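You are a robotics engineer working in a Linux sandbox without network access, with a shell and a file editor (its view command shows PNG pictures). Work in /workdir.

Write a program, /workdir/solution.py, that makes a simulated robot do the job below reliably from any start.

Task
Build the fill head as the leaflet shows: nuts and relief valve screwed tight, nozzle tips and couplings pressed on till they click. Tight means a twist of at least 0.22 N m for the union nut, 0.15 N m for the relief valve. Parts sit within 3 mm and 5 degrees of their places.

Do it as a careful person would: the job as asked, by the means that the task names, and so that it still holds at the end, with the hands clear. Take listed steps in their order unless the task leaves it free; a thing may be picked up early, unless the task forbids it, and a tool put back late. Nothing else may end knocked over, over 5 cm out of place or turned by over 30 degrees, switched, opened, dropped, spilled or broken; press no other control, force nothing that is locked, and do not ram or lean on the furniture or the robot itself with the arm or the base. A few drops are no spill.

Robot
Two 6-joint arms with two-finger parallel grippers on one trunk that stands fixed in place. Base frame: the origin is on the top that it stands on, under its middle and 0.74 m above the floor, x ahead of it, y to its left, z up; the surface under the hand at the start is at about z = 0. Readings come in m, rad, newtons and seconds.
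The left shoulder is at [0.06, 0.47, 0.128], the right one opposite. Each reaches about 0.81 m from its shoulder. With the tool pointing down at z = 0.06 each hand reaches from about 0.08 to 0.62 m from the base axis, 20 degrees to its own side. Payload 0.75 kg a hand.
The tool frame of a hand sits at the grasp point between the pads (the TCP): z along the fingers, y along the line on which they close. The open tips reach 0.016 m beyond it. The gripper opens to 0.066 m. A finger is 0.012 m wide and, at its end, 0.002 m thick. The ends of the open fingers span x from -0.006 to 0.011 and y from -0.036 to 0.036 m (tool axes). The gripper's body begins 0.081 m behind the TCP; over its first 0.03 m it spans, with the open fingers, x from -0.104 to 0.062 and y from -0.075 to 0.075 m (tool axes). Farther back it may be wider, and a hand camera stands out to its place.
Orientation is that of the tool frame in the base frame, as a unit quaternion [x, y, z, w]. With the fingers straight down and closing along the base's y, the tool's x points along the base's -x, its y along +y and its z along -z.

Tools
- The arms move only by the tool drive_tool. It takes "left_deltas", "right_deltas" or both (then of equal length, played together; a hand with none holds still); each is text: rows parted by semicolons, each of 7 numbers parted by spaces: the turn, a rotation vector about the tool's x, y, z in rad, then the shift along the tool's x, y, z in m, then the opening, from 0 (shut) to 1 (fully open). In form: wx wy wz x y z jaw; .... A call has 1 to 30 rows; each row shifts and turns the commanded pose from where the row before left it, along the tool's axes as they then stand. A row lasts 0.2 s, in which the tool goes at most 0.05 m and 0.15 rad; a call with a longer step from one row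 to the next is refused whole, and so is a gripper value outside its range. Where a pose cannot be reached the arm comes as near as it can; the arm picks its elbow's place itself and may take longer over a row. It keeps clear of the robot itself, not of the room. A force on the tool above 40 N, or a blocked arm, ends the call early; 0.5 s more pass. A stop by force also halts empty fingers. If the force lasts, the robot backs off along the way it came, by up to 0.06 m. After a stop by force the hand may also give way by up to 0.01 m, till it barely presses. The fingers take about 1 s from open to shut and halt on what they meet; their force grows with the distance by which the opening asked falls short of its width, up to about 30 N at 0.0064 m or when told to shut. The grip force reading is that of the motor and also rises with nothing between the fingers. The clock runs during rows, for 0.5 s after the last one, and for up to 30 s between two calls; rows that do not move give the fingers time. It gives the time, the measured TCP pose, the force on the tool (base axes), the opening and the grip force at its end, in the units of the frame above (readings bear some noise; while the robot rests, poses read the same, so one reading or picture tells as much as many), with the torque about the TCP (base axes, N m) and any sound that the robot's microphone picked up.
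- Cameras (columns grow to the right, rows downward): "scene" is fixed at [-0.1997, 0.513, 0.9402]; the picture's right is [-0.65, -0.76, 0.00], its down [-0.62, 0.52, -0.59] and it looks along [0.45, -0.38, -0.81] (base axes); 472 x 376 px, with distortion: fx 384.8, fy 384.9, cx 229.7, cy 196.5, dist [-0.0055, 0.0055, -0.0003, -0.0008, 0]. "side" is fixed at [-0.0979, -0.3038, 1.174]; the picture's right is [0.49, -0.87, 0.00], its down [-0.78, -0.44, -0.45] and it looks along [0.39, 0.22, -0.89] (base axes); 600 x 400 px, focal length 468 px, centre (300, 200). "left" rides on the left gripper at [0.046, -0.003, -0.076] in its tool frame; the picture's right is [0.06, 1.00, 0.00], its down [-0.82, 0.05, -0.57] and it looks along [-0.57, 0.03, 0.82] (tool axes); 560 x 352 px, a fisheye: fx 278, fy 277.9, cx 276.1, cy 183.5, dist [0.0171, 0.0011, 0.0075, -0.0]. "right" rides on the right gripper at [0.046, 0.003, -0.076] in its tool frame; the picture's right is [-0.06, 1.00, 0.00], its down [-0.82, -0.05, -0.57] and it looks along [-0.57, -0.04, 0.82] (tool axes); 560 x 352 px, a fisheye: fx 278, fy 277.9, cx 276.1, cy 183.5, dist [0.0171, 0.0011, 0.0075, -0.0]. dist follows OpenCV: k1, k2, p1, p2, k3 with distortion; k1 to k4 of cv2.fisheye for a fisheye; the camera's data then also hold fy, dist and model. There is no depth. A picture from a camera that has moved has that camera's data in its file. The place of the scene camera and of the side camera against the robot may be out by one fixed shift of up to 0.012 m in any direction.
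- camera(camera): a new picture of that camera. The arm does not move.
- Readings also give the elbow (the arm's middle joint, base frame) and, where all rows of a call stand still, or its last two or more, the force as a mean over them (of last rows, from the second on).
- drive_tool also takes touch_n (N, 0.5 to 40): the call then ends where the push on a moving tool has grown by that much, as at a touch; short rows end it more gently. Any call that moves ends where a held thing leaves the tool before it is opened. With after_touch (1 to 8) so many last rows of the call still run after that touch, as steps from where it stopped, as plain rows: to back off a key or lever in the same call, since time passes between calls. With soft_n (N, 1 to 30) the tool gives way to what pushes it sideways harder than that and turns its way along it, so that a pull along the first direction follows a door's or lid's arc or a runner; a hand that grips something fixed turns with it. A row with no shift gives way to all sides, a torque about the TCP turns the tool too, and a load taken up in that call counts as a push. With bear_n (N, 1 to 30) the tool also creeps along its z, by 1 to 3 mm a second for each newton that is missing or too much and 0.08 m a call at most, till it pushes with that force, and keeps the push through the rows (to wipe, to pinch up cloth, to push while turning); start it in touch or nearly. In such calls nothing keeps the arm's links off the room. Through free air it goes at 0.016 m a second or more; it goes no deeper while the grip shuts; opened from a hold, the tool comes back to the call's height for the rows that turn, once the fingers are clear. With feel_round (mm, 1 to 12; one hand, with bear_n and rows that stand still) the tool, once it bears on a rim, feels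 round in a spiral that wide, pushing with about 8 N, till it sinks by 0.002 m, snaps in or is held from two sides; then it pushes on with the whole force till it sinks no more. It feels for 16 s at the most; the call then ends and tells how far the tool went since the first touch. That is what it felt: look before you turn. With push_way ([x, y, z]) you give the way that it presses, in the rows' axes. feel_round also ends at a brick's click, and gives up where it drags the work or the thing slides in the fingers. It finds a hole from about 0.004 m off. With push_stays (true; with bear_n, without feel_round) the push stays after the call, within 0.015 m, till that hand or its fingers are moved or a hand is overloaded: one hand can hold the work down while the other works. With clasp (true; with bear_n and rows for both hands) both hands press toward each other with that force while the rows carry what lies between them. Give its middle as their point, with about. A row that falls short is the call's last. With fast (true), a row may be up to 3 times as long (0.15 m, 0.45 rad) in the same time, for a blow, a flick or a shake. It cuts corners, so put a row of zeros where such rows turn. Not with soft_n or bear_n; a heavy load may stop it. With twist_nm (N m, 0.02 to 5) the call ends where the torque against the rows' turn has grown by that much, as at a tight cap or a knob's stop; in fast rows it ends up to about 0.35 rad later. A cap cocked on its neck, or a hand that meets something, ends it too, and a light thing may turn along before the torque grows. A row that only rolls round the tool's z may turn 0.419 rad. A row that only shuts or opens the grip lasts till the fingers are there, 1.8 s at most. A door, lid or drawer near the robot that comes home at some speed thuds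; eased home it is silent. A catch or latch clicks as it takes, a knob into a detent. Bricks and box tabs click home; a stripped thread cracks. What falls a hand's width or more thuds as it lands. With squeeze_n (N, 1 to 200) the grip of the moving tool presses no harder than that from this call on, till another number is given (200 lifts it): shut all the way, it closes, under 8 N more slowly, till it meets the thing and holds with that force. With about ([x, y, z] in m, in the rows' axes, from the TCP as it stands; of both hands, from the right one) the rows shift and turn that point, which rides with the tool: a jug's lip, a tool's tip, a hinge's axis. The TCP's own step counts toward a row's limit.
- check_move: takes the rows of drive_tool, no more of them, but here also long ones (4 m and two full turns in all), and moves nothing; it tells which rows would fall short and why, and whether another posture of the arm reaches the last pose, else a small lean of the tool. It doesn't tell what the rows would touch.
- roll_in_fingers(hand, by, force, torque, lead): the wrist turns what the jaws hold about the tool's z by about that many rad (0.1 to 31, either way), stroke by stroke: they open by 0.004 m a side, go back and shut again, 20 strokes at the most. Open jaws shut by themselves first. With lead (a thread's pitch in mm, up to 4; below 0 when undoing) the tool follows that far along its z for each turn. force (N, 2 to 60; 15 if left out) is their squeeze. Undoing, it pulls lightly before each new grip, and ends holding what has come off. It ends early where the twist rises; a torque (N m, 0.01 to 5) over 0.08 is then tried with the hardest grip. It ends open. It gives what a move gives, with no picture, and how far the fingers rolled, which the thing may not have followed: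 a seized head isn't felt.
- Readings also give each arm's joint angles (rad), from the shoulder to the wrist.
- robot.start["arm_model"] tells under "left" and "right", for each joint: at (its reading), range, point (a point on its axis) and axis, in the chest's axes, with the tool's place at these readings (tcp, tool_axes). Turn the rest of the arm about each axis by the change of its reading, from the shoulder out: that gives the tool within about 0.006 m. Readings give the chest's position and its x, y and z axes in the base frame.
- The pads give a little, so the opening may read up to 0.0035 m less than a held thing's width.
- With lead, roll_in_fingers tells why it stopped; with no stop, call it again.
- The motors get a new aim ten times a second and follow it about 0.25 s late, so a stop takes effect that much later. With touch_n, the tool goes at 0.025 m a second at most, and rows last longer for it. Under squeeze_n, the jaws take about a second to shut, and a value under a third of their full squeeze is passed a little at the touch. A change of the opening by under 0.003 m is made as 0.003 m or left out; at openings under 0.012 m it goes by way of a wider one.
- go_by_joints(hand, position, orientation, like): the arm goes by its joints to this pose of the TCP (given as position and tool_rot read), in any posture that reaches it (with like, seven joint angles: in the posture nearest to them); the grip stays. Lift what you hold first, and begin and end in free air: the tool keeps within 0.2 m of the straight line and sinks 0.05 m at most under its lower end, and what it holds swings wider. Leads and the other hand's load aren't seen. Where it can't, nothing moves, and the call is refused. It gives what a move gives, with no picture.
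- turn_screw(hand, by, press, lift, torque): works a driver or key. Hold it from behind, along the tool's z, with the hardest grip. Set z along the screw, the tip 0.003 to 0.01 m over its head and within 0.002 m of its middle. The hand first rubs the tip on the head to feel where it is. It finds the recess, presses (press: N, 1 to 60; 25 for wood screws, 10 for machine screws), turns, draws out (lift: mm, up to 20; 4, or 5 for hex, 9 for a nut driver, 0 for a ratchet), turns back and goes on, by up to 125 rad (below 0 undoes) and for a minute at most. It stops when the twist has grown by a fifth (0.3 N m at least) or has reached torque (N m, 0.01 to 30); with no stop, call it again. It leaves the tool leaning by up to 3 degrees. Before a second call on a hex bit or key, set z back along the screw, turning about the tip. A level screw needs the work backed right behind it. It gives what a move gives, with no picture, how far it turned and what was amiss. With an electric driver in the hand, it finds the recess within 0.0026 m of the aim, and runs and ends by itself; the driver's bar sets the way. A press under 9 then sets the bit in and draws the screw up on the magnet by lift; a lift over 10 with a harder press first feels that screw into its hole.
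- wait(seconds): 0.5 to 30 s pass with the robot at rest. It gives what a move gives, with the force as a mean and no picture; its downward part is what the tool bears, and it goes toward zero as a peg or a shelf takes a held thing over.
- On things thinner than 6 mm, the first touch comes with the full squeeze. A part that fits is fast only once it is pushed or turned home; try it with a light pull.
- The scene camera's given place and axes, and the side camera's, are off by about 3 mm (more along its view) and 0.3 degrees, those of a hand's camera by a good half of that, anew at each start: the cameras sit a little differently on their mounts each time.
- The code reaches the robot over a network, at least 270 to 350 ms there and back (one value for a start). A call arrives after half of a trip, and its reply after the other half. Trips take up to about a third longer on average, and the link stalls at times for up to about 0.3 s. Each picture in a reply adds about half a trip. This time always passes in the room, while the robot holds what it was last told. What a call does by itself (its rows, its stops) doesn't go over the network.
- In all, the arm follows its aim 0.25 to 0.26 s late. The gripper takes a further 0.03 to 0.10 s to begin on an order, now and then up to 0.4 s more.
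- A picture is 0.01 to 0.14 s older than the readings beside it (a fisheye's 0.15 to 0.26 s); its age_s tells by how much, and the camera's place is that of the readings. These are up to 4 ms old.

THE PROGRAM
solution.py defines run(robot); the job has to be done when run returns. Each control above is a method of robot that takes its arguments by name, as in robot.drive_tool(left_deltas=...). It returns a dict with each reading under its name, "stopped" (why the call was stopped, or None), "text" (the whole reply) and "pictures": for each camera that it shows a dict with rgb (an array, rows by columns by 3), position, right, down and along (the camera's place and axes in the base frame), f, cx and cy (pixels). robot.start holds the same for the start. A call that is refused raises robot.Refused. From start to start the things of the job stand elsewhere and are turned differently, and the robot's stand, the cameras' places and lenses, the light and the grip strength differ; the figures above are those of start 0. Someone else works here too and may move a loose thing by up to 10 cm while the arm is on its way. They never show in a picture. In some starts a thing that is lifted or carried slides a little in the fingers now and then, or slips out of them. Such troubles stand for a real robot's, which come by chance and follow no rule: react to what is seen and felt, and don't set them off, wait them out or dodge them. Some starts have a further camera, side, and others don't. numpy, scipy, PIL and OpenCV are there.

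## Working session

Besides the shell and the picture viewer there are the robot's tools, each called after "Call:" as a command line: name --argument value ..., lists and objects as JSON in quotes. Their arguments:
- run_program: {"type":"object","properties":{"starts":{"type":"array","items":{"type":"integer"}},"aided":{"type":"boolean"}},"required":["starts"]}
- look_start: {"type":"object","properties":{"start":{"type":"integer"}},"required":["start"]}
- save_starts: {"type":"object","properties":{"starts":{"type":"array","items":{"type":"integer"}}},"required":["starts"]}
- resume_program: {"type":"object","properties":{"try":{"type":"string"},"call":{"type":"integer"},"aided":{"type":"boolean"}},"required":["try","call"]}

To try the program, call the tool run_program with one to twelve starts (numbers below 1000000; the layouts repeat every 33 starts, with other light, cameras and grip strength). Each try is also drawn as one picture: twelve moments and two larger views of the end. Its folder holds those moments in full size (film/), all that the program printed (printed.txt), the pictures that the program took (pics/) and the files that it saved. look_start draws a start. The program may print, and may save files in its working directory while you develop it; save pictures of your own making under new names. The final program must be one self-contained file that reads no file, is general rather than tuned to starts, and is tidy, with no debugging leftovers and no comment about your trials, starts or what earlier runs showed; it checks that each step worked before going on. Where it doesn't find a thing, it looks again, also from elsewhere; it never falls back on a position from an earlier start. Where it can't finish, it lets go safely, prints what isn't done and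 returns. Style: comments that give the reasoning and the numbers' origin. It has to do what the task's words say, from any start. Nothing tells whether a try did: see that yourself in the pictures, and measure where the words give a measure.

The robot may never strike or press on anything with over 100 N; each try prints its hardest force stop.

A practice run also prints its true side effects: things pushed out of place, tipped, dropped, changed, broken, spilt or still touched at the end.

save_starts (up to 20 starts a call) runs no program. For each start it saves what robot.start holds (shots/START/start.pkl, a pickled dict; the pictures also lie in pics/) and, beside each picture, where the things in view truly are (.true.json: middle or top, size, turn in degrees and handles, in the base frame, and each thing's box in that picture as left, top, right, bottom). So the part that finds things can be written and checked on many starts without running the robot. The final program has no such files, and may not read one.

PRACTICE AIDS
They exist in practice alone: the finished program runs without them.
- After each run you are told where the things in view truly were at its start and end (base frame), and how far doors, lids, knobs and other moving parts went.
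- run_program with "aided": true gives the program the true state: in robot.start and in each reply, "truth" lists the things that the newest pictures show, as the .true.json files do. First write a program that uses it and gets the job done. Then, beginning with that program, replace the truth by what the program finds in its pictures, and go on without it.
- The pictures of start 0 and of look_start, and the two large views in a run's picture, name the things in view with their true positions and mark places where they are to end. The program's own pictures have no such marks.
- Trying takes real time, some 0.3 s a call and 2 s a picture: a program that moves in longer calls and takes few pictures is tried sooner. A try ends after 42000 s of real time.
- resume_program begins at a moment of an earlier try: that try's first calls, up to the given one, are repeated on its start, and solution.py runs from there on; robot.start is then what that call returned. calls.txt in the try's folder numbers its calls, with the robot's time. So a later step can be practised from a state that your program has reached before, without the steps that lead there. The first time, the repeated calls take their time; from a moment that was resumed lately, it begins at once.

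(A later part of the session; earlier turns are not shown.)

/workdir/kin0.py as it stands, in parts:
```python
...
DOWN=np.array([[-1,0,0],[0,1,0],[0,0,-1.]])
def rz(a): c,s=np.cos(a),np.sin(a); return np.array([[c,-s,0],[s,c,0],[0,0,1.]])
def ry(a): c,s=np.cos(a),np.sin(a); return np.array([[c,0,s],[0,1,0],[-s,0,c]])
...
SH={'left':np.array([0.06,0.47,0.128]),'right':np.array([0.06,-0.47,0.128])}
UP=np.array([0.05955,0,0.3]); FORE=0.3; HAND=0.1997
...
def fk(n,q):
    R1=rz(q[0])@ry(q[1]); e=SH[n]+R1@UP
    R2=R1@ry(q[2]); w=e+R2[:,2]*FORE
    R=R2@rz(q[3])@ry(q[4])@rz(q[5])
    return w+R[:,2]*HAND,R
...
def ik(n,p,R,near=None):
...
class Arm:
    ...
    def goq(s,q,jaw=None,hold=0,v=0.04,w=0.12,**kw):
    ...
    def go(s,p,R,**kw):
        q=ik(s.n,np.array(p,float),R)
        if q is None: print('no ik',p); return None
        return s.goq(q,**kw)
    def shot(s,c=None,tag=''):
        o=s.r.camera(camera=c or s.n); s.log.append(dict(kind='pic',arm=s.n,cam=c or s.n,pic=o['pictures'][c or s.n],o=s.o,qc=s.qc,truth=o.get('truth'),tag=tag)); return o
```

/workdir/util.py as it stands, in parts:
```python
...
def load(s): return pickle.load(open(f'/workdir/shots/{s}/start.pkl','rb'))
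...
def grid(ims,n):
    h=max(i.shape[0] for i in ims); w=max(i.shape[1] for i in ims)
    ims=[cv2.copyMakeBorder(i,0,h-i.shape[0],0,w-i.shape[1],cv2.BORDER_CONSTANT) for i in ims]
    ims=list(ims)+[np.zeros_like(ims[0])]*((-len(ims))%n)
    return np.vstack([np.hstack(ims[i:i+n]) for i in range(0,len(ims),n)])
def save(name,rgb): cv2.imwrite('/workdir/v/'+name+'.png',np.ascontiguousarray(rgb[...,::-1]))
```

View /workdir/v/m.png

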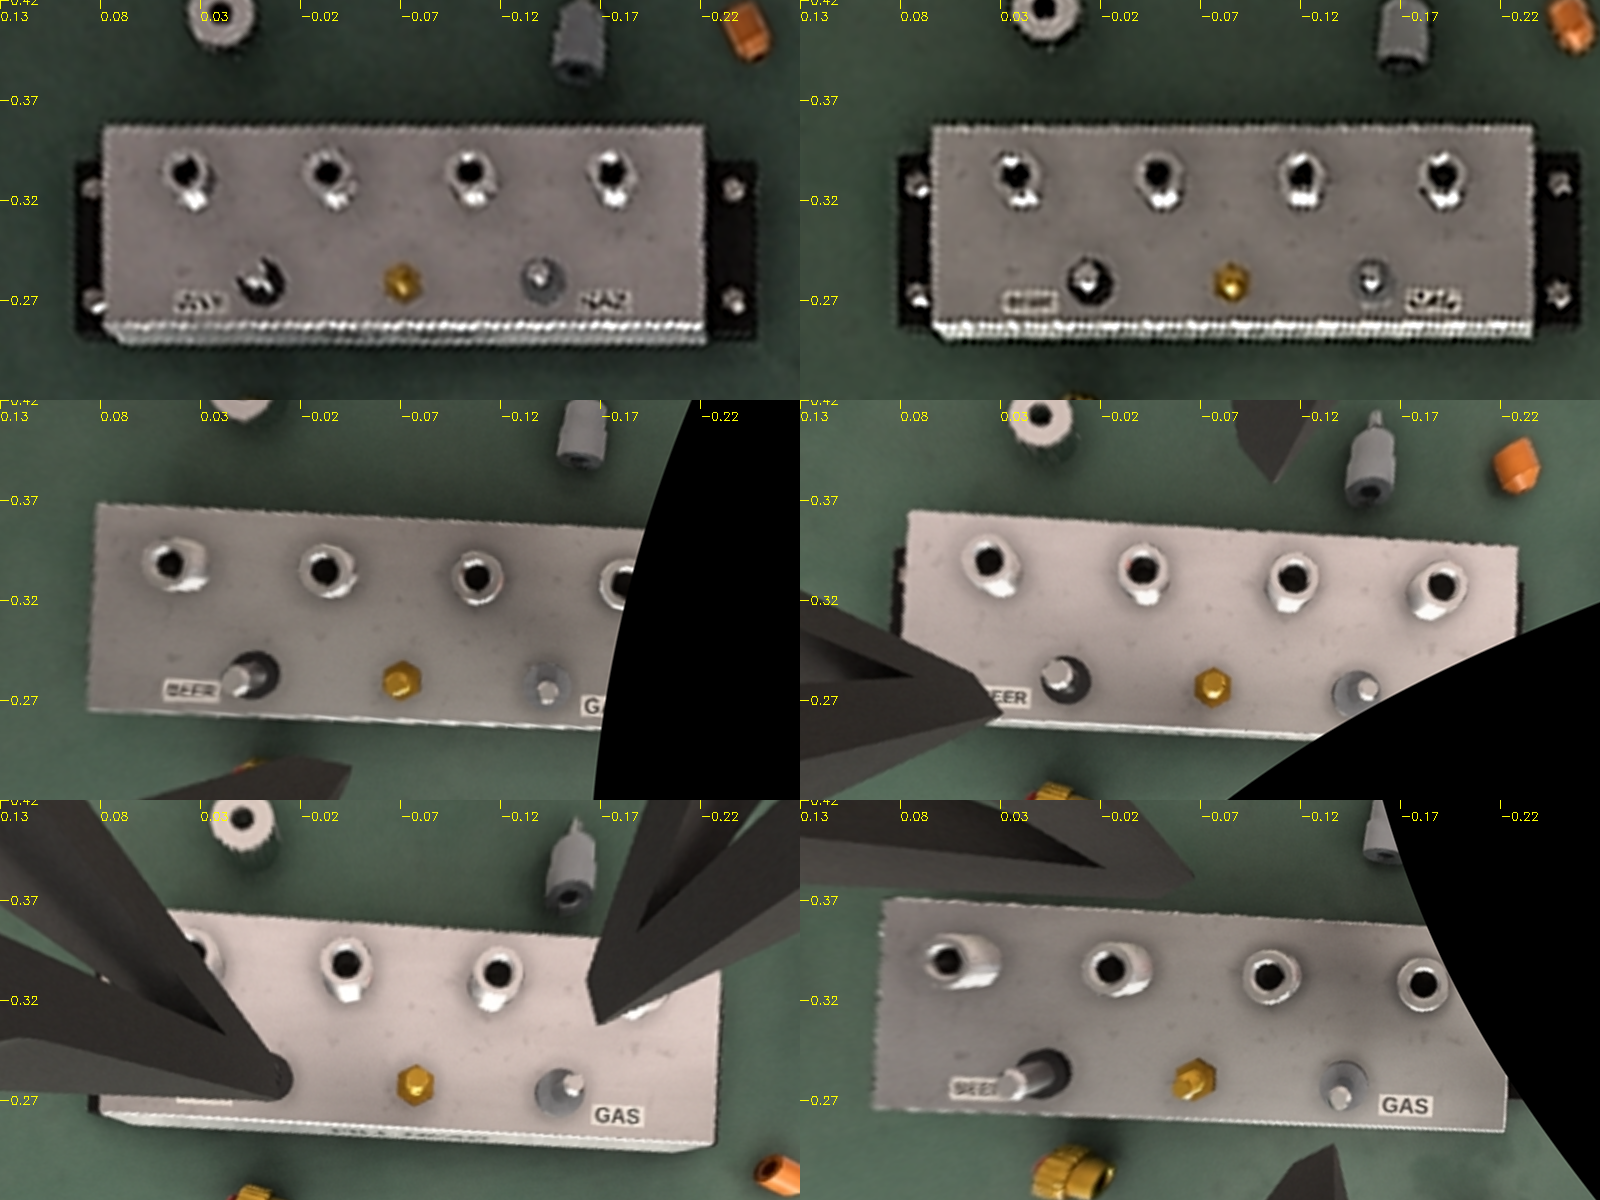

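```bash
cd /workdir; cat > dev.py <<'E'
import numpy as np, cv2, pickle, json
from scipy.spatial.transform import Rotation as Rot
from util import grid, save
from kin0 import *
np.set_printoptions(linewidth=200,suppress=True,precision=4)
def orth(R):
    u,_,v=np.linalg.svd(R); return u@v
class Cam:
    def __init__(s,p):
        s.p=p; s.R=orth(np.array([p['right'],p['down'],p['along']],float).T); s.t=np.array(p['position'],float)
        s.rgb=p['rgb']; f=s.rgb.astype(np.float32); r,g,b=f[...,0],f[...,1],f[...,2]
        s.ch={'r':r,'lum':f.mean(2),'warm':r-b,'blue':b-r,'notgreen':(r+b)/2-g}
    def pc(s,c):
        p=s.p; r=np.hypot(c[...,0],c[...,1])+1e-12; th=np.arctan2(r,c[...,2]); k=p['dist']; t2=th*th
        d=th*(1+t2*(k[0]+t2*(k[1]+t2*(k[2]+t2*k[3]))))/r
        return np.stack([p['f']*c[...,0]*d+p['cx'],p['fy']*c[...,1]*d+p['cy']],-1)
    def proj(s,P,R=None,t=None):
        R=s.R if R is None else R; t=s.t if t is None else t
        return s.pc((P-t)@R)
def samp(im,uv):
    sh=uv.shape[:-1]; u=uv.astype(np.float32).reshape(sh[0],-1,2)
    return cv2.remap(im,u[...,0],u[...,1],cv2.INTER_LINEAR,borderMode=cv2.BORDER_REPLICATE).reshape(sh)
def unit(v): return v/(np.linalg.norm(v,axis=-1,keepdims=True)+1e-12)
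def normals(cam,P,T,O,R,t):
    a=cam.proj(P,R,t); tt=unit(cam.proj(P+T*1e-4,R,t)-a); n=np.stack([-tt[:,1],tt[:,0]],1)
    o=cam.proj(P+O*1e-4,R,t)-a
    return a,n*np.sign((n*o).sum(1,keepdims=True))
def search(cam,a,n,chn,pol,rng):
    s=np.arange(-rng-1,rng+1.01,0.5); uv=a[:,None]+n[:,None]*s[None,:,None]; tt=np.stack([-n[:,1],n[:,0]],1)[:,None]
    v=np.zeros(uv.shape[:2],np.float32)
    for c in set(chn):
        m=chn==c; v[m]=sum(samp(cam.ch[c],uv[m]+k*tt[m]) for k in (-1,0,1))/3
    g=(v[:,:-2]-v[:,2:])*pol[:,None]; s=s[1:-1]
    g=cv2.GaussianBlur(g.astype(np.float32),(5,1),1.0)
    i=np.argmax((g*np.exp(-0.5*(s/(rng*0.8))**2))[:,1:-1],1)+1; k=np.arange(len(a))
    for _ in range(2): i=np.clip(i+(g[k,i+1]>g[k,i])-1*(g[k,i-1]>g[k,i]),1,len(s)-2)
    l,c,r=g[k,i-1],g[k,i],g[k,i+1]
    off=s[i]+0.5*np.clip(0.5*(l-r)/np.minimum(l-2*c+r,-1e-6),-1,1)
    return off,c
E
python3 - <<'E'
from dev import *
L=[e for e in pickle.load(open('/workdir/runs/005_start0/log.pkl','rb')) if e['kind']=='pic']
st=np.stack([e['pic']['rgb'] for e in L[:32]]).astype(float)
sd=st.std(0).mean(2); m=np.median(st,0)
save('m',grid([cv2.resize(np.clip(m*2,0,255).astype(np.uint8),None,fx=1.6,fy=1.6), cv2.resize(L[2]['pic']['rgb'][20:220,130:400],None,fx=3,fy=3,interpolation=cv2.INTER_NEAREST)],2))
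E
```

```text
(no output)
```

View /workdir/v/m.png

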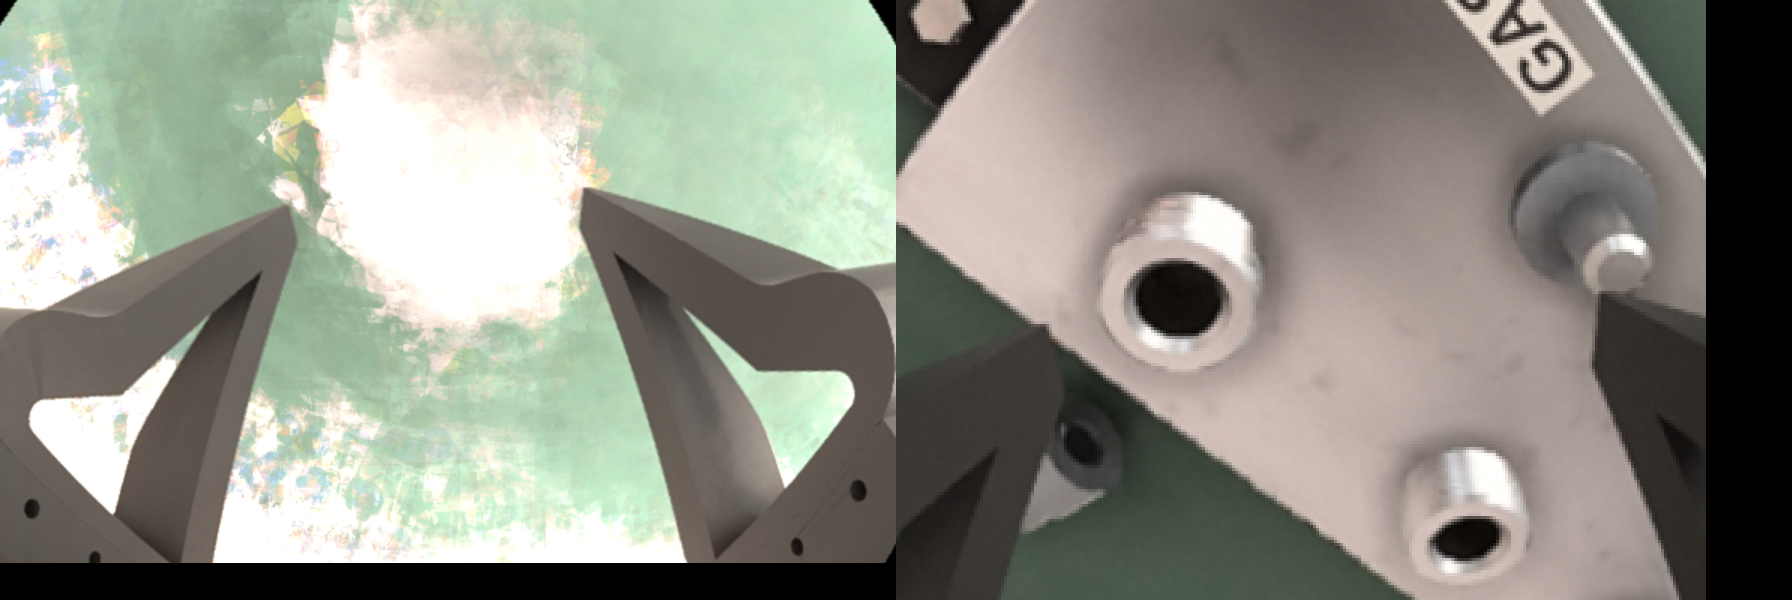

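```bash
cd /workdir; cat > a3.py <<'E'
from dev import *
import sys
from scipy.optimize import least_squares
C0=np.array([0.308,-0.072,0])
G=dict(hx=.05,hy=.15,H=.04,px=.02,py1=.035,py2=.105,pz=.053,pr=.006,sx=-.03,sy=.07,cr=.0115,cz=.044,zb=0.0)
FM=np.zeros((352,560),np.uint8)
cv2.fillPoly(FM,[np.array([[182,124],[191,150],[136,352],[0,352],[0,190],[25,190]]),np.array([[362,112],[357,142],[425,352],[560,352],[560,160],[520,164]]),np.array([[0,0],[40,0],[0,55]]),np.array([[560,0],[520,0],[560,55]])],1)
def model(g,t):
    t=t-C0; P=[];T=[];O=[];ch=[];pol=[];ID=[]
    def add(p,tt,o,c,pl,i):
        P.append(p);T.append(tt+0*p);O.append(o+0*p);ch.extend([c]*len(p));pol.extend([pl]*len(p));ID.extend([i]*len(p))
    s=np.linspace(-.97,.97,60)[:,None]
    for sg in (-1,1):
        z=g['zb'] if sg*t[0]>0.05 else g['H']
        add(np.array([sg*g['hx'],0,z])+s*[0,g['hy'],0],np.array([0,1,0.]),np.array([sg,0,0.]),'r',1,0)
        add(np.array([0,sg*g['hy'],g['H']])+s[1::3]*[g['hx'],0,0],np.array([1,0,0.]),np.array([0,sg,0.]),'r',1,1)
    a=np.linspace(0,2*np.pi,16,endpoint=False); rad=np.stack([np.cos(a),np.sin(a),0*a],1); tan=np.stack([-np.sin(a),np.cos(a),0*a],1)
    for y in (-g['py2'],-g['py1'],g['py1'],g['py2']):
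        c=np.array([g['px'],y,g['pz']])
        if unit(t-np.array([.02,y,.053]))[2]>0.75: add(c+rad*g['pr'],tan,rad,'lum',-1,2)
    c=np.array([g['sx'],g['sy'],g['cz']]); v=t-np.array([-.03,.07,.04]); m=rad@unit(v*[1,1,0])>-0.5
    p=c+rad*g['cr']; p[:,2]=np.where(rad@v>0,g['H'],g['cz'])
    add(p[m],tan[m],rad[m],'lum',-1,3)
    return np.vstack(P)+C0,np.vstack(T),np.vstack(O),np.array(ch),np.array(pol),np.array(ID)
def vis(a):
    i=np.clip(np.round(a).astype(int),0,[559,351]); return (a[:,0]>4)&(a[:,0]<555)&(a[:,1]>4)&(a[:,1]<347)&(FM[i[:,1],i[:,0]]==0)
def mv(R,t,x):
    c=t+R[:,2]*0.1; D=Rot.from_rotvec(x[:3]).as_matrix(); return D@R,c+D@(t-c)+x[3:]
def icp(cam,R,t,rngs):
    for rng in rngs:
        P,T,O,ch,pol,ID=model(G,t); a,n=normals(cam,P,T,O,R,t); m=vis(a); P,a,n,ch,pol=P[m],a[m],n[m],ch[m],pol[m]
        if len(P)<10: return R,t,0,None
        off,c=search(cam,a,n,ch,pol,rng); J=np.stack([((cam.proj(P,*mv(R,t,e*1e-5))-a)*n).sum(1)/1e-5 for e in np.eye(6)],1)
        x=np.zeros(6); w0=(c>4)*1.0
        for k in range(6):
            r=off-J@x; w=w0/(1+(r/(max(0.4,rng/(3+k))))**2)**2
            x=np.linalg.solve(J.T@(J*w[:,None])+np.diag([1/.1**2]*3+[1/.02**2]*3),J.T@(w*off))
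        R,t=mv(R,t,x)
    r=off-J@x; good=(abs(r)<1)&(c>4)
    return R,t,good.sum(),(t.copy(),m,a+n*off[:,None],n,good,np.sqrt(np.mean(r[good]**2)))
if __name__=='__main__':
  out={}
  V=[]
  for run in sys.argv[1:]:
    L=[e for e in pickle.load(open(run+'/log.pkl','rb')) if e['kind']=='pic']; rng=np.random.default_rng(0)
    for i,e in enumerate(L):
        cam=Cam(e['pic']); best=None
        for k in range(6):
            R,t=mv(cam.R,cam.t,rng.normal(0,1,6)*([.03]*3+[.004]*3)*(k>0))
            r=icp(cam,R,t,[24,16,10,6,4,3])
            if best is None or r[2]>best[2]: best=r
        V.append(dict(run=run,i=i,e=e,cam=cam,R=best[0],t=best[1]))
        e['pic']['rgb']=None; cam.ch={k:cam.ch[k] for k in ('r','lum')}
  for it in range(5):
    keys=[k for k in G if k not in('hy','zb')]; S=np.zeros((len(keys),)*2); b=np.zeros(len(keys))
    for v in V:
        cam=v['cam']; v['R'],v['t'],v['n'],d=icp(cam,v['R'],v['t'],[4,3,3]); t0,m,y,n,good,v['rms']=d; v['frac']=good.mean(); v['d']=d
        P,T,O,ch,pol,ID=model(G,v['t'])
        if len(P)!=len(m) or v['frac']<0.6: continue
        f=lambda g,x:((cam.proj(model(g,v['t'])[0][m],*mv(v['R'],v['t'],x))-y)*n).sum(1)[good]
        r=f(G,np.zeros(6)); Jp=np.stack([(f(G,e*1e-5)-r)/1e-5 for e in np.eye(6)],1); Jg=np.stack([(f({**G,k:G[k]+1e-5},np.zeros(6))-r)/1e-5 for k in keys],1)
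        Q=np.linalg.qr(Jp)[0]; Jg-=Q@(Q.T@Jg); S+=Jg.T@Jg; b-=Jg.T@r
    d=np.linalg.solve(S+np.eye(len(keys))*1e4,b)
    for k,x in zip(keys,d): G[k]+=x
    print({k:round(float(x*1e3),2) for k,x in G.items()},np.median([v['rms'] for v in V]),np.median([v['frac'] for v in V]))
  pickle.dump([{k:v[k] for k in('run','i','e','R','t','n','frac','rms')} for v in V],open('poses.pkl','wb'))
  ims=[]
  for v in V[:64:8]:
    im=cv2.resize(v['cam'].rgb,None,fx=1,fy=1); t0,m,y,n,good,_=v['d']
    for p,g in zip(y,good): cv2.circle(im,tuple(np.round(p).astype(int)),1,(0,255,0) if g else (255,0,0),-1)
    ims.append(im[:300,40:520])
  save('m',grid(ims,4))
E
time python3 a3.py runs/005_start0 runs/005_start33 runs/005_start66
```

```text
{'hx': 49.91, 'hy': 150.0, 'H': 36.99, 'px': 21.12, 'py1': 35.05, 'py2': 105.16, 'pz': 50.03, 'pr': 6.14, 'sx': -29.4, 'sy': 70.07, 'cr': 11.22, 'cz': 41.48, 'zb': 0.0} 0.2650444623306285 0.8611206403659234
{'hx': 49.92, 'hy': 150.0, 'H': 32.46, 'px': 21.76, 'py1': 35.06, 'py2': 105.18, 'pz': 45.49, 'pr': 6.22, 'sx': -29.07, 'sy': 70.1, 'cr': 11.05, 'cz': 37.61, 'zb': 0.0} 0.26588229164292954 0.9229706040992449
{'hx': 49.95, 'hy': 150.0, 'H': 29.45, 'px': 21.99, 'py1': 35.07, 'py2': 105.17, 'pz': 42.45, 'pr': 6.25, 'sx': -28.97, 'sy': 70.12, 'cr': 11.01, 'cz': 34.82, 'zb': 0.0} 0.24013104114614486 0.9673704925007978
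{'hx': 49.96, 'hy': 150.0, 'H': 28.36, 'px': 22.05, 'py1': 35.09, 'py2': 105.19, 'pz': 41.28, 'pr': 6.25, 'sx': -28.96, 'sy': 70.15, 'cr': 11.03, 'cz': 33.69, 'zb': 0.0} 0.2246767871050745 0.9824561403508771
{'hx': 49.96, 'hy': 150.0, 'H': 28.18, 'px': 22.06, 'py1': 35.09, 'py2': 105.19, 'pz': 41.07, 'pr': 6.25, 'sx': -28.95, 'sy': 70.15, 'cr': 11.04, 'cz': 33.47, 'zb': 0.0} 0.21923905219811135 0.9825071399428804
real	0m20.727s
user	0m19.557s
sys	0m0.992s
```

View /workdir/v/m.png

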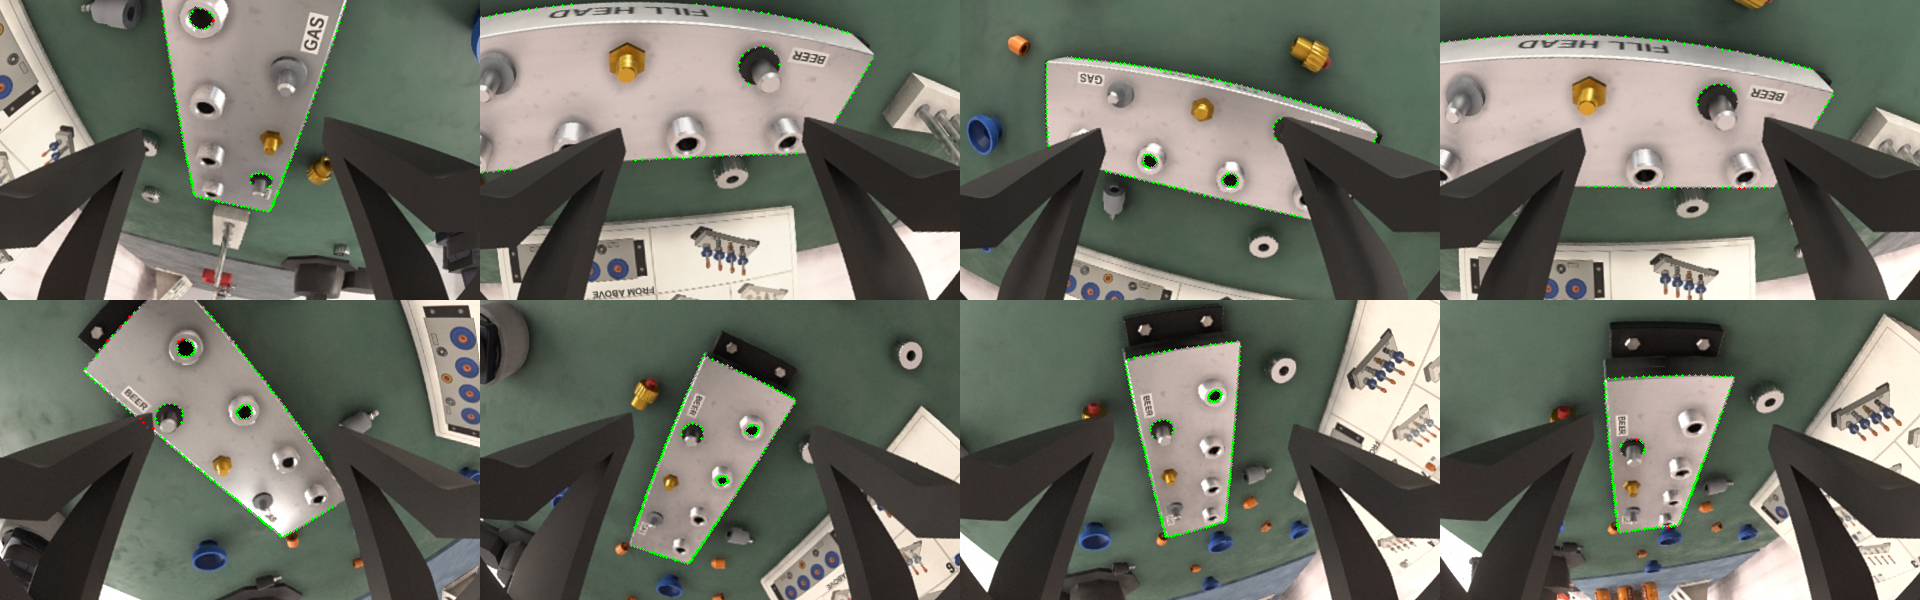

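```bash
cd /workdir; cat > a4.py <<'E'
from dev import *
from scipy.optimize import least_squares
V=pickle.load(open('poses.pkl','rb'))
np.set_printoptions(precision=1)
D={}
for v in V:
    if v['frac']<0.85: continue
    e=v['e']; n=e['arm']; o=e['o']; p=e['pic']
    mp=np.array(o[n+'_position']); mR=Rot.from_quat(o[n+'_tool_rot']).as_matrix(); q=ik(n,mp,mR)
    Rc=orth(np.array([p['right'],p['down'],p['along']]).T); tc=np.array(p['position'])
    D.setdefault((v['run'],n),[]).append(dict(q=q,qc=e['qc'],mp=mp,mR=mR,Rc=Rc,tc=tc,R=v['R'],t=v['t'],i=v['i'],n=v['n']))
for k,L in D.items():
    Rm=orth(np.mean([d['mR'].T@d['Rc'] for d in L],0)); tm=np.mean([d['mR'].T@(d['tc']-d['mp']) for d in L],0)
    print(k,len(L),np.round(tm,4).tolist(),np.round(Rm.T,4).tolist())
    for d in L:
        d['Rm'],d['tm']=Rm,tm
        Rt=d['R']@Rm.T; pt=d['t']-Rt@tm; d['Rt'],d['pt']=Rt,pt
        if k[0].endswith('t0') and k[1]=='right': print(d['i'],d['n'],np.degrees(d['q']).round(),'dp',(pt-d['mp'])*1e3,'rot base',np.degrees(Rot.from_matrix(Rt@d['mR'].T).as_rotvec()),'rot tool',np.degrees(Rot.from_matrix(d['mR'].T@Rt).as_rotvec()), 'dq',np.degrees(ik(k[1],pt,Rt)-d['q']))
pickle.dump(D,open('D.pkl','wb'))
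E
python3 a4.py
```

```text
('runs/005_start0', 'right') 31 [0.0471, 0.0024, -0.0762] [[-0.0601, 0.9982, 0.0008], [-0.8169, -0.0487, -0.5747], [-0.5736, -0.0352, 0.8184]]
0 151 [ 43. -11. 124.  20.  41. -64.] dp [ -4.2   9.7 -19.2] rot base [-2.1 -1.2  3.3] rot tool [-0.7  1.3 -3.8] dq [ 2.4  2.9  0.5 -1.5 -2.7 -1.3]
1 137 [ 53.  10.  96.   2.  66. -49.] dp [ -2.1   7.3 -18.3] rot base [-1.9 -0.6  3.2] rot tool [-0.1  1.7 -3.4] dq [ 1.4  2.6 -0.1 -1.5 -1.3 -1.4]
2 96 [ 48.   5. 111.   4.  55.  -1.] dp [  0.5   8.8 -17.9] rot base [-2.  -0.3  3.2] rot tool [ 1.   1.5 -3.4] dq [ 1.4  3.5 -1.1 -1.5 -1.1 -1.2]
3 126 [ 66.  -2. 108.  -8.  63.  66.] dp [  2.9   7.7 -17.8] rot base [-2.3 -1.8  2.8] rot tool [ 1.7 -1.3 -3.4] dq [ 1.2  3.1 -0.1 -2.7 -1.8 -0.5]
4 181 [ 53.  24.  56.   1. 106. -28.] dp [ -1.9   8.5 -18.2] rot base [-1.5 -0.3  2.5] rot tool [ 0.7  1.6 -2.4] dq [ 1.4  1.7  0.9 -1.3 -1.5 -1.3]
6 178 [ 64.  27.  56.  -2. 101.  24.] dp [  0.3   9.1 -18.5] rot base [-1.9 -1.   2.5] rot tool [ 2.2  0.3 -2.4] dq [ 1.2  2.8 -0.9 -1.8 -0.6 -1.5]
7 172 [ 49.   9.  88.   2.  75. -83.] dp [ -3.2   6.2 -18.5] rot base [-2.  -0.3  3. ] rot tool [-1.3  1.4 -3.1] dq [ 1.5  1.9  0.8 -1.4 -1.3 -1.3]
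8 100 [ 67.  10. 101. -13.  46.  66.] dp [  3.1   8.6 -17.7] rot base [-2.5 -1.8  2.7] rot tool [ 1.6 -0.6 -3.7] dq [ 0.7  3.4 -1.3 -2.5 -0.6 -0.9]
9 190 [ 49.  14.  85.  -2.  89. -36.] dp [ -1.3   7.7 -17. ] rot base [-1.7 -0.   2.8] rot tool [ 0.5  1.8 -2.7] dq [ 1.5  2.3  0.1 -1.3 -1.2 -1.1]
10 172 [ 52.  15.  82.  -1.  84. -65.] dp [ -2.6   6.3 -17.5] rot base [-1.8 -0.1  2.9] rot tool [-0.7  1.7 -2.9] dq [ 1.3  2.   0.4 -1.2 -1.1 -1.4]
11 193 [58.  1. 92.  2. 79.  2.] dp [ -0.    8.6 -18.5] rot base [-1.9 -1.   2.8] rot tool [ 1.5  1.1 -3. ] dq [ 1.5  2.4  0.5 -1.7 -1.8 -1.3]
12 155 [ 60.  33.  54.  -2. 102. -19.] dp [ -1.2   7.9 -17.9] rot base [-1.5 -0.3  2.6] rot tool [ 1.   1.5 -2.5] dq [ 1.1  2.6 -0.9 -1.2 -0.6 -1.6]
13 110 [ 61.  -5. 123.  -8.  36.   7.] dp [ -0.1   9.2 -18.9] rot base [-2.4 -1.7  3. ] rot tool [ 1.  1. -4.] dq [ 1.5  3.7 -0.4 -3.5 -1.9  0.6]
14 188 [ 54.   4. 101.   0.  73. -13.] dp [ -0.1   8.2 -17.8] rot base [-1.9 -0.5  3. ] rot tool [ 1.1  1.5 -3. ] dq [ 1.5  2.9 -0.2 -1.6 -1.4 -1.1]
15 165 [ 67.  -8. 107.  -4.  63.  34.] dp [  0.8   9.1 -18.6] rot base [-2.1 -2.2  2.6] rot tool [ 2.  -0.2 -3.4] dq [ 1.7  2.8  0.5 -2.8 -2.2 -0.2]
16 157 [ 63.  25.  64.   1. 100.  53.] dp [  2.5   8.1 -18.4] rot base [-1.7 -0.6  2.6] rot tool [ 2.1 -0.6 -2.4] dq [ 0.9  3.  -1.2 -1.6 -0.5 -1.8]
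17 116 [  36.   -5.  134.   60.   28. -114.] dp [ -8.4  13.7 -17.7] rot base [-1.2 -2.6  4. ] rot tool [-0.8  0.1 -4.9] dq [ 3.2  3.1  0.5  5.5 -3.2 -8.9]
18 129 [65. 17. 86. -2. 70. 56.] dp [  2.6   7.8 -18.4] rot base [-2.1 -1.3  2.8] rot tool [ 2.  -0.7 -3.1] dq [ 0.9  3.2 -1.3 -2.  -0.6 -1.5]
19 121 [ 50.  11.  97.   7.  59. -45.] dp [ -2.5   8.  -18.7] rot base [-2.  -0.6  3.3] rot tool [-0.2  1.7 -3.5] dq [ 1.5  2.7 -0.4 -1.5 -1.1 -1.5]
20 153 [ 62.  15.  76.  -1.  84. -12.] dp [ -0.9   8.4 -18.8] rot base [-1.7 -1.1  2.8] rot tool [ 1.3  1.2 -2.9] dq [ 1.3  2.3  0.2 -1.7 -1.5 -1.3]
21 176 [ 54.  21.  55.  -0. 103. -58.] dp [ -4.7   7.5 -18.6] rot base [-1.6 -0.8  2.5] rot tool [ 0.1  1.7 -2.5] dq [ 1.7  0.6  2.8 -1.6 -2.5 -1.1]
22 176 [ 52.  21.  66.  -0.  90. -70.] dp [ -5.    7.7 -15.1] rot base [-2.5 -1.3  2.8] rot tool [-0.3  2.7 -2.9] dq [ 2.1  1.5  0.6 -2.5 -0.9 -0.8]
23 182 [ 55.  17.  76.  -2.  91. -32.] dp [ -2.3   7.9 -17.7] rot base [-1.8 -0.4  2.8] rot tool [ 0.7  1.8 -2.7] dq [ 1.5  2.2  0.2 -1.5 -1.2 -1.1]
24 106 [68. 13. 97. -9. 53. 62.] dp [  2.6   8.5 -18.3] rot base [-2.3 -1.7  2.8] rot tool [ 1.7 -0.7 -3.6] dq [ 0.8  3.4 -1.3 -2.3 -0.7 -1.1]
25 115 [ 59.  35.  61.   1.  92. -33.] dp [ -1.5   6.5 -17.6] rot base [-1.5 -0.5  2.7] rot tool [ 0.7  1.8 -2.5] dq [ 1.1  2.7 -1.2 -1.4 -0.4 -1.4]
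26 144 [ 37. -30. 148.  45.  34. -45.] dp [ -3.7  12.7 -18. ] rot base [-1.5 -1.6  3.4] rot tool [-0.3  1.2 -3.8] dq [ 3.8  4.2  0.6  2.7 -4.7 -5.1]
27 107 [ 52.   7. 105.  -2.  63.  28.] dp [  1.1   8.5 -17.7] rot base [-2.2 -1.3  2.9] rot tool [ 2.2 -0.2 -3.2] dq [ 1.7  3.1 -0.5 -2.5 -1.6 -0.1]
28 125 [ 59.  21.  86.  -3.  66. -44.] dp [ -1.8   7.1 -18.5] rot base [-2.1 -0.7  3. ] rot tool [ 0.   1.9 -3.2] dq [ 1.2  2.9 -1.  -1.7 -0.6 -1.2]
29 126 [60. 21. 86. -2. 70. 68.] dp [  3.1   6.9 -18.7] rot base [-2.1 -1.1  3. ] rot tool [ 1.8 -1.3 -3.1] dq [ 0.9  3.3 -1.4 -2.1 -0.6 -1.4]
30 105 [63. 27. 73. -1. 76. -8.] dp [ -0.3   8.7 -18.4] rot base [-2.1 -0.8  2.8] rot tool [ 1.3  1.6 -2.9] dq [ 1.1  3.4 -2.  -1.6  0.1 -1.4]
31 133 [ 64. -21. 141. -39.  30.   3.] dp [  1.7   8.3 -17.2] rot base [-2.7 -1.7  2.5] rot tool [ 0.3  0.8 -4. ] dq [ 1.1  4.2  0.2 -6.7 -1.8  4.2]
('runs/005_start0', 'left') 26 [0.0462, -0.0028, -0.0761] [[0.0595, 0.9982, -0.0001], [-0.8162, 0.0486, -0.5757], [-0.5747, 0.0344, 0.8177]]
('runs/005_start33', 'right') 31 [0.0461, 0.0022, -0.076] [[-0.0604, 0.9982, -0.0002], [-0.8166, -0.0495, -0.575], [-0.574, -0.0345, 0.8181]]
('runs/005_start33', 'left') 25 [0.0464, -0.0026, -0.0762] [[0.0592, 0.9982, 0.0005], [-0.8168, 0.0487, -0.5748], [-0.5738, 0.0337, 0.8183]]
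('runs/005_start66', 'right') 30 [0.0461, 0.0034, -0.0761] [[-0.0574, 0.9983, -0.0003], [-0.8165, -0.0471, -0.5754], [-0.5745, -0.0328, 0.8179]]
('runs/005_start66', 'left') 27 [0.0466, -0.0029, -0.0762] [[0.0617, 0.9981, -0.001], [-0.817, 0.05, -0.5745], [-0.5734, 0.0363, 0.8185]]
```

```bash
cd /workdir; cat > a5.py <<'E'
from dev import *
from scipy.optimize import least_squares
D=pickle.load(open('D.pkl','rb'))
np.set_printoptions(precision=2)
def grav(n,q):
    R0=rz(q[0]); R1=R0@ry(q[1]); e=SH[n]+R1@UP
    R2=R1@ry(q[2]); w=e+R2[:,2]*FORE; R3=R2@rz(q[3]); R4=R3@ry(q[4]); R5=R4@rz(q[5]); p=w+R4[:,2]*HAND
    ax=[np.array([0,0,1.]),R0[:,1],R0[:,1],R2[:,2],R3[:,1],R4[:,2]]; pt=[SH[n],SH[n],e,w,w,w]
    ms=[(1,0.79,SH[n]+R1@[0.012,0,0.207]),(2,0.32,e+R2[:,2]*0.106),(3,0.41,e+R2[:,2]*0.25),(4,0.115,w+R4[:,2]*0.047),(5,0.7,w+R5@[-0.01,0,0.11])]
    return np.array([sum(np.cross(c-pt[j],[0,0,-9.81*m])@ax[j] for k,m,c in ms if k>=j) for j in range(6)])
def res(x,n,L,opt):
    r=[]
    for d in L:
        q=d['q']; g=d.setdefault('g',grav(n,q)) if 'g' not in d else d['g']
        qq=q+x[:6]+np.r_[0,x[15:19],0]*g+(x[19:25]*(q-d['qm']) if 'scale' in opt else 0)+(x[25:31]*np.clip((q-d['qc'])*200,-1,1) if 'play' in opt else 0)
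        p,R=fk(n,qq)
        Rc=R@Rot.from_rotvec(x[6:9]).as_matrix()@d['Rm']; tc=p+R@(d['tm']+x[9:12])
        pt=tc+Rc[:,2]*0.1; pm=d['t']+d['R'][:,2]*0.1+x[12:15]
        r.append(np.r_[(pt-pm)*1e3,np.degrees(Rot.from_matrix(Rc@d['R'].T).as_rotvec())*3])
    return np.array(r)
for opt in ([],['scale'],['play']):
  print(opt)
  for k,L in D.items():
    for d in L: d['qm']=np.mean([e['q'] for e in L],0)
    pr=np.r_[[.05]*6,[.01]*3,[.003]*3,[.03]*3,[.05]*4,[.05]*12]
    s=least_squares(lambda x:np.r_[res(x,k[1],L,opt).ravel(),x/pr*0.3],np.zeros(31),loss='soft_l1',f_scale=0.5); x=s.x; r=res(x,k[1],L,opt)
    print(k[0][-7:],k[1][0],'dq',np.degrees(x[:6]),'he',np.degrees(x[6:9]),x[9:12]*1e3,'man',x[12:15]*1e3,'sag',x[15:19]*1e3,x[19:25]*100 if 'scale' in opt else '',x[25:]*1e3 if 'play' in opt else '','res',np.median(abs(r),0)*1.48/[1,1,1,3,3,3])
E
python3 a5.py
```

```text
[]
_start0 r dq [ 0.38 -0.01 -0.55 -1.55  1.17 -2.19] he [ 0.07 -0.28 -0.13] [-2.    1.65  2.37] man [ -0.46 -10.31  14.67] sag [0.43 2.78 7.17 3.35]   res [0.7  0.34 0.47 0.13 0.18 0.11]
_start0 l dq [ 0.64  0.23 -1.26 -2.04 -1.23  2.03] he [ 0.19 -0.26  0.13] [-1.94 -1.82  0.81] man [  7.07 -10.97  13.78] sag [-0.26  4.06 14.64  0.6 ]   res [0.28 0.32 0.33 0.08 0.11 0.06]
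start33 r dq [ 0.23  0.13 -0.82 -1.55  1.35 -2.47] he [ 0.06  0.03 -0.09] [ 2.05  0.26 -2.56] man [ 1.23 -9.98 17.8 ] sag [ 0.14  2.28 -6.27  1.99]   res [0.69 0.33 0.45 0.17 0.24 0.11]
start33 l dq [ 0.63  0.2  -0.3  -1.97 -1.22  2.1 ] he [-0.18 -0.08  0.1 ] [-2.65 -0.52  1.94] man [  7.12 -10.4   14.77] sag [-0.4   0.29 14.59 -3.63]   res [0.25 0.24 0.31 0.09 0.16 0.06]
start66 r dq [ 0.41 -0.01 -0.13 -1.51  1.27 -2.02] he [ 0.06  0.09 -0.06] [-1.46 -0.7   0.48] man [ -0.96 -10.    16.31] sag [ 0.37  0.29 -4.01  0.63]   res [0.34 0.29 0.42 0.13 0.23 0.08]
start66 l dq [ 0.69  0.57 -1.08 -2.07 -1.32  2.28] he [-0.15 -0.23  0.1 ] [-0.51 -0.53  1.26] man [  7.84 -11.09  12.9 ] sag [-0.71  3.29  7.54 -2.49]   res [0.21 0.25 0.45 0.09 0.23 0.07]
['scale']
_start0 r dq [ 0.34 -0.86 -0.09 -1.57  1.21 -2.22] he [ 0.05 -0.17 -0.13] [-1.98  1.62  2.2 ] man [ -0.76 -11.33  15.69] sag [  2.21   1.48 -19.19  -0.25] [ 0.75 -0.95 -0.18 -0.71 -0.4   0.24]  res [0.68 0.33 0.3  0.13 0.17 0.09]
_start0 l dq [ 0.63  0.19 -1.14 -2.08 -1.2   2.04] he [ 0.18 -0.18  0.13] [-1.89 -1.81  0.56] man [  6.76 -10.76  14.41] sag [ -0.38   3.7  -32.53  -2.57] [ 0.66  0.01 -0.13 -2.81 -0.27  0.18]  res [0.34 0.32 0.27 0.08 0.11 0.05]
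start33 r dq [ 0.2  -0.5  -0.26 -1.57  1.32 -2.48] he [ 0.03  0.11 -0.09] [ 2.06  0.25 -2.72] man [  0.79 -10.97  18.42] sag [  1.28   0.81 -25.33  -1.03] [ 0.64 -0.67 -0.24 -0.38 -0.38  0.26]  res [0.69 0.36 0.3  0.14 0.23 0.1 ]
start33 l dq [ 0.68 -0.23 -0.36 -2.01 -0.94  2.17] he [-0.18  0.04  0.1 ] [-2.98 -0.44  2.12] man [ 6.99 -9.45 16.77] sag [ -0.17   0.99 -38.13 -12.35] [ 1.38 -0.05 -0.28 -2.98 -0.76  0.25]  res [0.31 0.3  0.26 0.09 0.09 0.04]
start66 r dq [ 0.41 -0.72  0.06 -1.52  1.35 -2.02] he [ 0.06  0.12 -0.06] [-1.48 -0.69  0.12] man [ -1.16 -10.33  17.08] sag [ 2.21 -0.32 -8.73 -6.98] [ 0.25 -1.05 -0.1   0.01 -0.41  0.1 ]  res [0.36 0.26 0.36 0.11 0.22 0.08]
start66 l dq [ 0.71  0.28 -0.78 -2.06 -1.17  2.31] he [-0.13 -0.15  0.1 ] [-0.61 -0.49  1.18] man [  7.38 -10.01  14.51] sag [ -0.81   2.75 -52.61  -5.23] [ 1.21 -0.02 -0.38 -3.78 -0.54  0.18]  res [0.39 0.32 0.41 0.07 0.18 0.08]
['play']
_start0 r dq [ 0.38  0.06 -0.61 -0.79  1.16 -2.15] he [ 0.06 -0.3  -0.13] [-1.87  1.65  2.18] man [ -0.49 -10.22  14.72] sag [0.32 2.94 8.7  3.46]  [ 1.28  0.33  0.55 13.76  0.74  0.04] res [0.64 0.34 0.44 0.13 0.18 0.12]
_start0 l dq [ 0.69  0.29 -1.32 -0.86 -1.17  2.08] he [ 0.17 -0.29  0.13] [-2.03 -1.78  0.68] man [  7.58 -10.84  13.96] sag [-0.29  4.17 15.87  0.28]  [ -0.68  -0.49  -0.15 -21.48  -0.58  -1.25] res [0.36 0.27 0.32 0.09 0.12 0.04]
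start33 r dq [ 0.23  0.12 -0.88 -0.8   1.37 -2.42] he [ 0.03 -0.   -0.09] [ 2.12  0.17 -2.67] man [  1.27 -10.1   17.95] sag [ 0.13  2.55 -3.46  1.58]  [ 1.26  0.6   0.75 13.97  0.38 -0.44] res [0.46 0.27 0.38 0.14 0.26 0.09]
start33 l dq [ 0.65  0.21 -0.34 -0.99 -1.19  2.13] he [-0.18 -0.1   0.1 ] [-2.6  -0.47  2.03] man [  7.35 -10.24  14.82] sag [-0.39  0.3  15.37 -2.27]  [ -0.27  -0.5   -0.37 -17.33  -0.41  -0.1 ] res [0.26 0.3  0.3  0.08 0.15 0.06]
start66 r dq [ 0.42 -0.03 -0.02 -1.33  1.25 -2.  ] he [ 0.05  0.06 -0.06] [-1.45 -0.67  0.52] man [ -1.24 -10.1   16.17] sag [0.34 0.08 1.83 1.88]  [0.87 0.14 0.45 3.75 0.19 0.65] res [0.47 0.23 0.39 0.13 0.23 0.08]
start66 l dq [ 0.77  0.61 -1.21 -2.07 -1.27  2.37] he [-0.15 -0.27  0.1 ] [-0.5  -0.54  1.18] man [  8.36 -10.84  12.91] sag [-0.75  3.77 10.31 -3.4 ]  [-0.83 -0.19  0.04 -0.86  0.03 -1.26] res [0.37 0.24 0.46 0.11 0.22 0.06]
```

```bash
cd /workdir
cat kin0.py > solution.py; cat >> solution.py <<'E'
def run(robot):
    log=[]
    A={n:Arm(robot,n,log) for n in ('left','right')}
    r,l=A['right'],A['left']
    az=np.arctan2(0.37,0.32)
    r.go([0.38,-0.1,0.2],rz(az)@DOWN)
    o=robot.go_by_joints(hand='right',position=[0.38,-0.1,0.2],orientation=list(Rot.from_matrix(rz(az)@DOWN).as_quat())); print(o['text'])
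    r.goq(r.qc); print(r.o['text'])
    l.go([0.27,0.04,0.25],rz(-0.9)@ry(-1.05)@DOWN,hold=2)
    for k in range(12):
        r.go([0.38,-0.1,0.2],rz(az)@DOWN@rz(np.radians(-165+30*k)),hold=2); l.goq(l.qc); l.shot()
    for k in range(4):
        r.go([0.38,-0.1,0.2],rz(az)@DOWN@rz(np.radians(165-45*k)),hold=6,jaw=0.4); l.goq(l.qc); l.shot()
    for j in (0,0.15,0.3,0.5,0.75,1):
        r.goq(r.qc,jaw=j,hold=6); print(j,r.o['right_gripper_width'],r.o['right_grip_force']); r.shot()
    pickle.dump(log,open('log.pkl','wb'))
E
```

```text
(no output)
```

Call:
run_program --starts '[0]'

```text
start 0: the program ran to its end; ended at 98 s after 64 calls; force stops 0; side effects: none; picture: runs/006_start0/film.png
truly, at the start (base frame, m): fill tube middle [0.319, 0.345, 0.066], turned -92.0 degrees; can bell middle [0.364, -0.358, 0.015], turned 137.0 degrees; fill tube middle [0.318, 0.3, 0.066], turned -92.0 degrees; can bell middle [0.578, -0.431, 0.015], turned -54.0 degrees; fill tube middle [0.316, 0.256, 0.066], turned -92.0 degrees; can bell middle [0.346, -0.628, 0.015], turned -25.0 degrees; fill tube middle [0.314, 0.211, 0.066], turned -92.0 degrees; can bell middle [0.146, -0.215, 0.015], turned 42.0 degrees; union nut middle [0.078, 0.276, 0.009], turned -59.0 degrees; nozzle tip middle [0.31, -0.492, 0.009], turned -25.0 degrees; union nut middle [0.428, 0.018, 0.009], turned -163.0 degrees; nozzle tip middle [0.421, -0.251, 0.009], turned -155.0 degrees; union nut middle [0.587, 0.28, 0.009], turned 36.0 degrees; nozzle tip middle [0.25, -0.299, 0.009], turned -113.0 degrees; union nut middle [0.459, 0.182, 0.009], turned -136.0 degrees; nozzle tip middle [0.476, -0.373, 0.009], turned -123.0 degrees
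truly, at the end (base frame, m): fill tube middle [0.319, 0.345, 0.066], turned -92.0 degrees; can bell middle [0.364, -0.358, 0.015], turned 137.0 degrees; fill tube middle [0.318, 0.3, 0.066], turned -92.0 degrees; can bell middle [0.578, -0.431, 0.015], turned -54.0 degrees; fill tube middle [0.316, 0.256, 0.066], turned -92.0 degrees; can bell middle [0.346, -0.628, 0.015], turned -25.0 degrees; fill tube middle [0.314, 0.211, 0.066], turned -92.0 degrees; can bell middle [0.146, -0.215, 0.015], turned 42.0 degrees; union nut middle [0.078, 0.276, 0.009], turned -59.0 degrees; nozzle tip middle [0.31, -0.492, 0.009], turned -25.0 degrees; union nut middle [0.428, 0.018, 0.009], turned -163.0 degrees; nozzle tip middle [0.421, -0.251, 0.009], turned -155.0 degrees; union nut middle [0.587, 0.28, 0.009], turned 36.0 degrees; nozzle tip middle [0.25, -0.299, 0.009], turned -113.0 degrees; union nut middle [0.459, 0.182, 0.009], turned -136.0 degrees; nozzle tip middle [0.476, -0.373, 0.009], turned -123.0 degrees
t: 4.0
left_position: [0.3153, 0.4725, 0.3311]
left_tool_rot: [0.002, 1.0, -0.001, -0.004]
left_force: [1.6, 0.3, 1.8]
left_moment: [-0.02, 0.01, -0.03]
left_gripper_width: 0.0661
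left_grip_force: 0.0
left_joint angles: [-0.01, -0.283, 0.0, 1.522, 0.002, 1.913, -0.014]
left_elbow: [0.0329, 0.4703, 0.4328]
right_position: [0.3804, -0.0997, 0.1964]
right_tool_rot: [-0.415, 0.91, -0.004, -0.003]
right_force: [-2.1, -2.2, 0.2]
right_moment: [0.05, -0.12, -0.05]
right_gripper_width: 0.0661
right_grip_force: 0.1
right_joint angles: [0.859, 0.487, 0.0, 0.981, -0.005, 1.682, 0.002]
right_elbow: [0.186, -0.3241, 0.3652]
chest position: [-0.0, 0.0001, 0.1281]
chest axes: [[1.0, 0.0, 0.0], [0.0, 1.0, 0.0], [0.0, 0.0, 1.0]]
t: 5.1
left_position: [0.3153, 0.4725, 0.331]
left_tool_rot: [0.002, 1.0, -0.001, -0.004]
left_force: [1.5, 0.9, 1.8]
left_mean force: [1.15, 0.3, 1.26]
left_moment: [-0.06, 0.02, -0.05]
left_gripper_width: 0.0661
left_grip_force: 0.0
left_joint angles: [-0.01, -0.283, 0.0, 1.522, 0.002, 1.913, -0.014]
left_elbow: [0.0329, 0.4703, 0.4328]
right_position: [0.3804, -0.0996, 0.1961]
right_tool_rot: [-0.416, 0.91, -0.003, -0.003]
right_force: [-1.2, -2.0, 0.7]
right_mean force: [-2.16, -2.55, 0.05]
right_moment: [0.04, -0.08, -0.01]
right_gripper_width: 0.0661
right_grip_force: 0.1
right_joint angles: [0.859, 0.487, 0.0, 0.981, -0.003, 1.682, 0.002]
right_elbow: [0.186, -0.3241, 0.3652]
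right joints allow a turn about the tool's z of: [2.967, -2.967]
chest position: [-0.0, 0.0001, 0.1281]
chest axes: [[1.0, 0.0, 0.0], [0.0, 1.0, 0.0], [0.0, 0.0, 1.0]]
0 0.0 23.4
0.15 0.0099 0.0
0.3 0.0201 0.0
0.5 0.0331 0.0
0.75 0.049 0.0
1 0.0661 0.1
```

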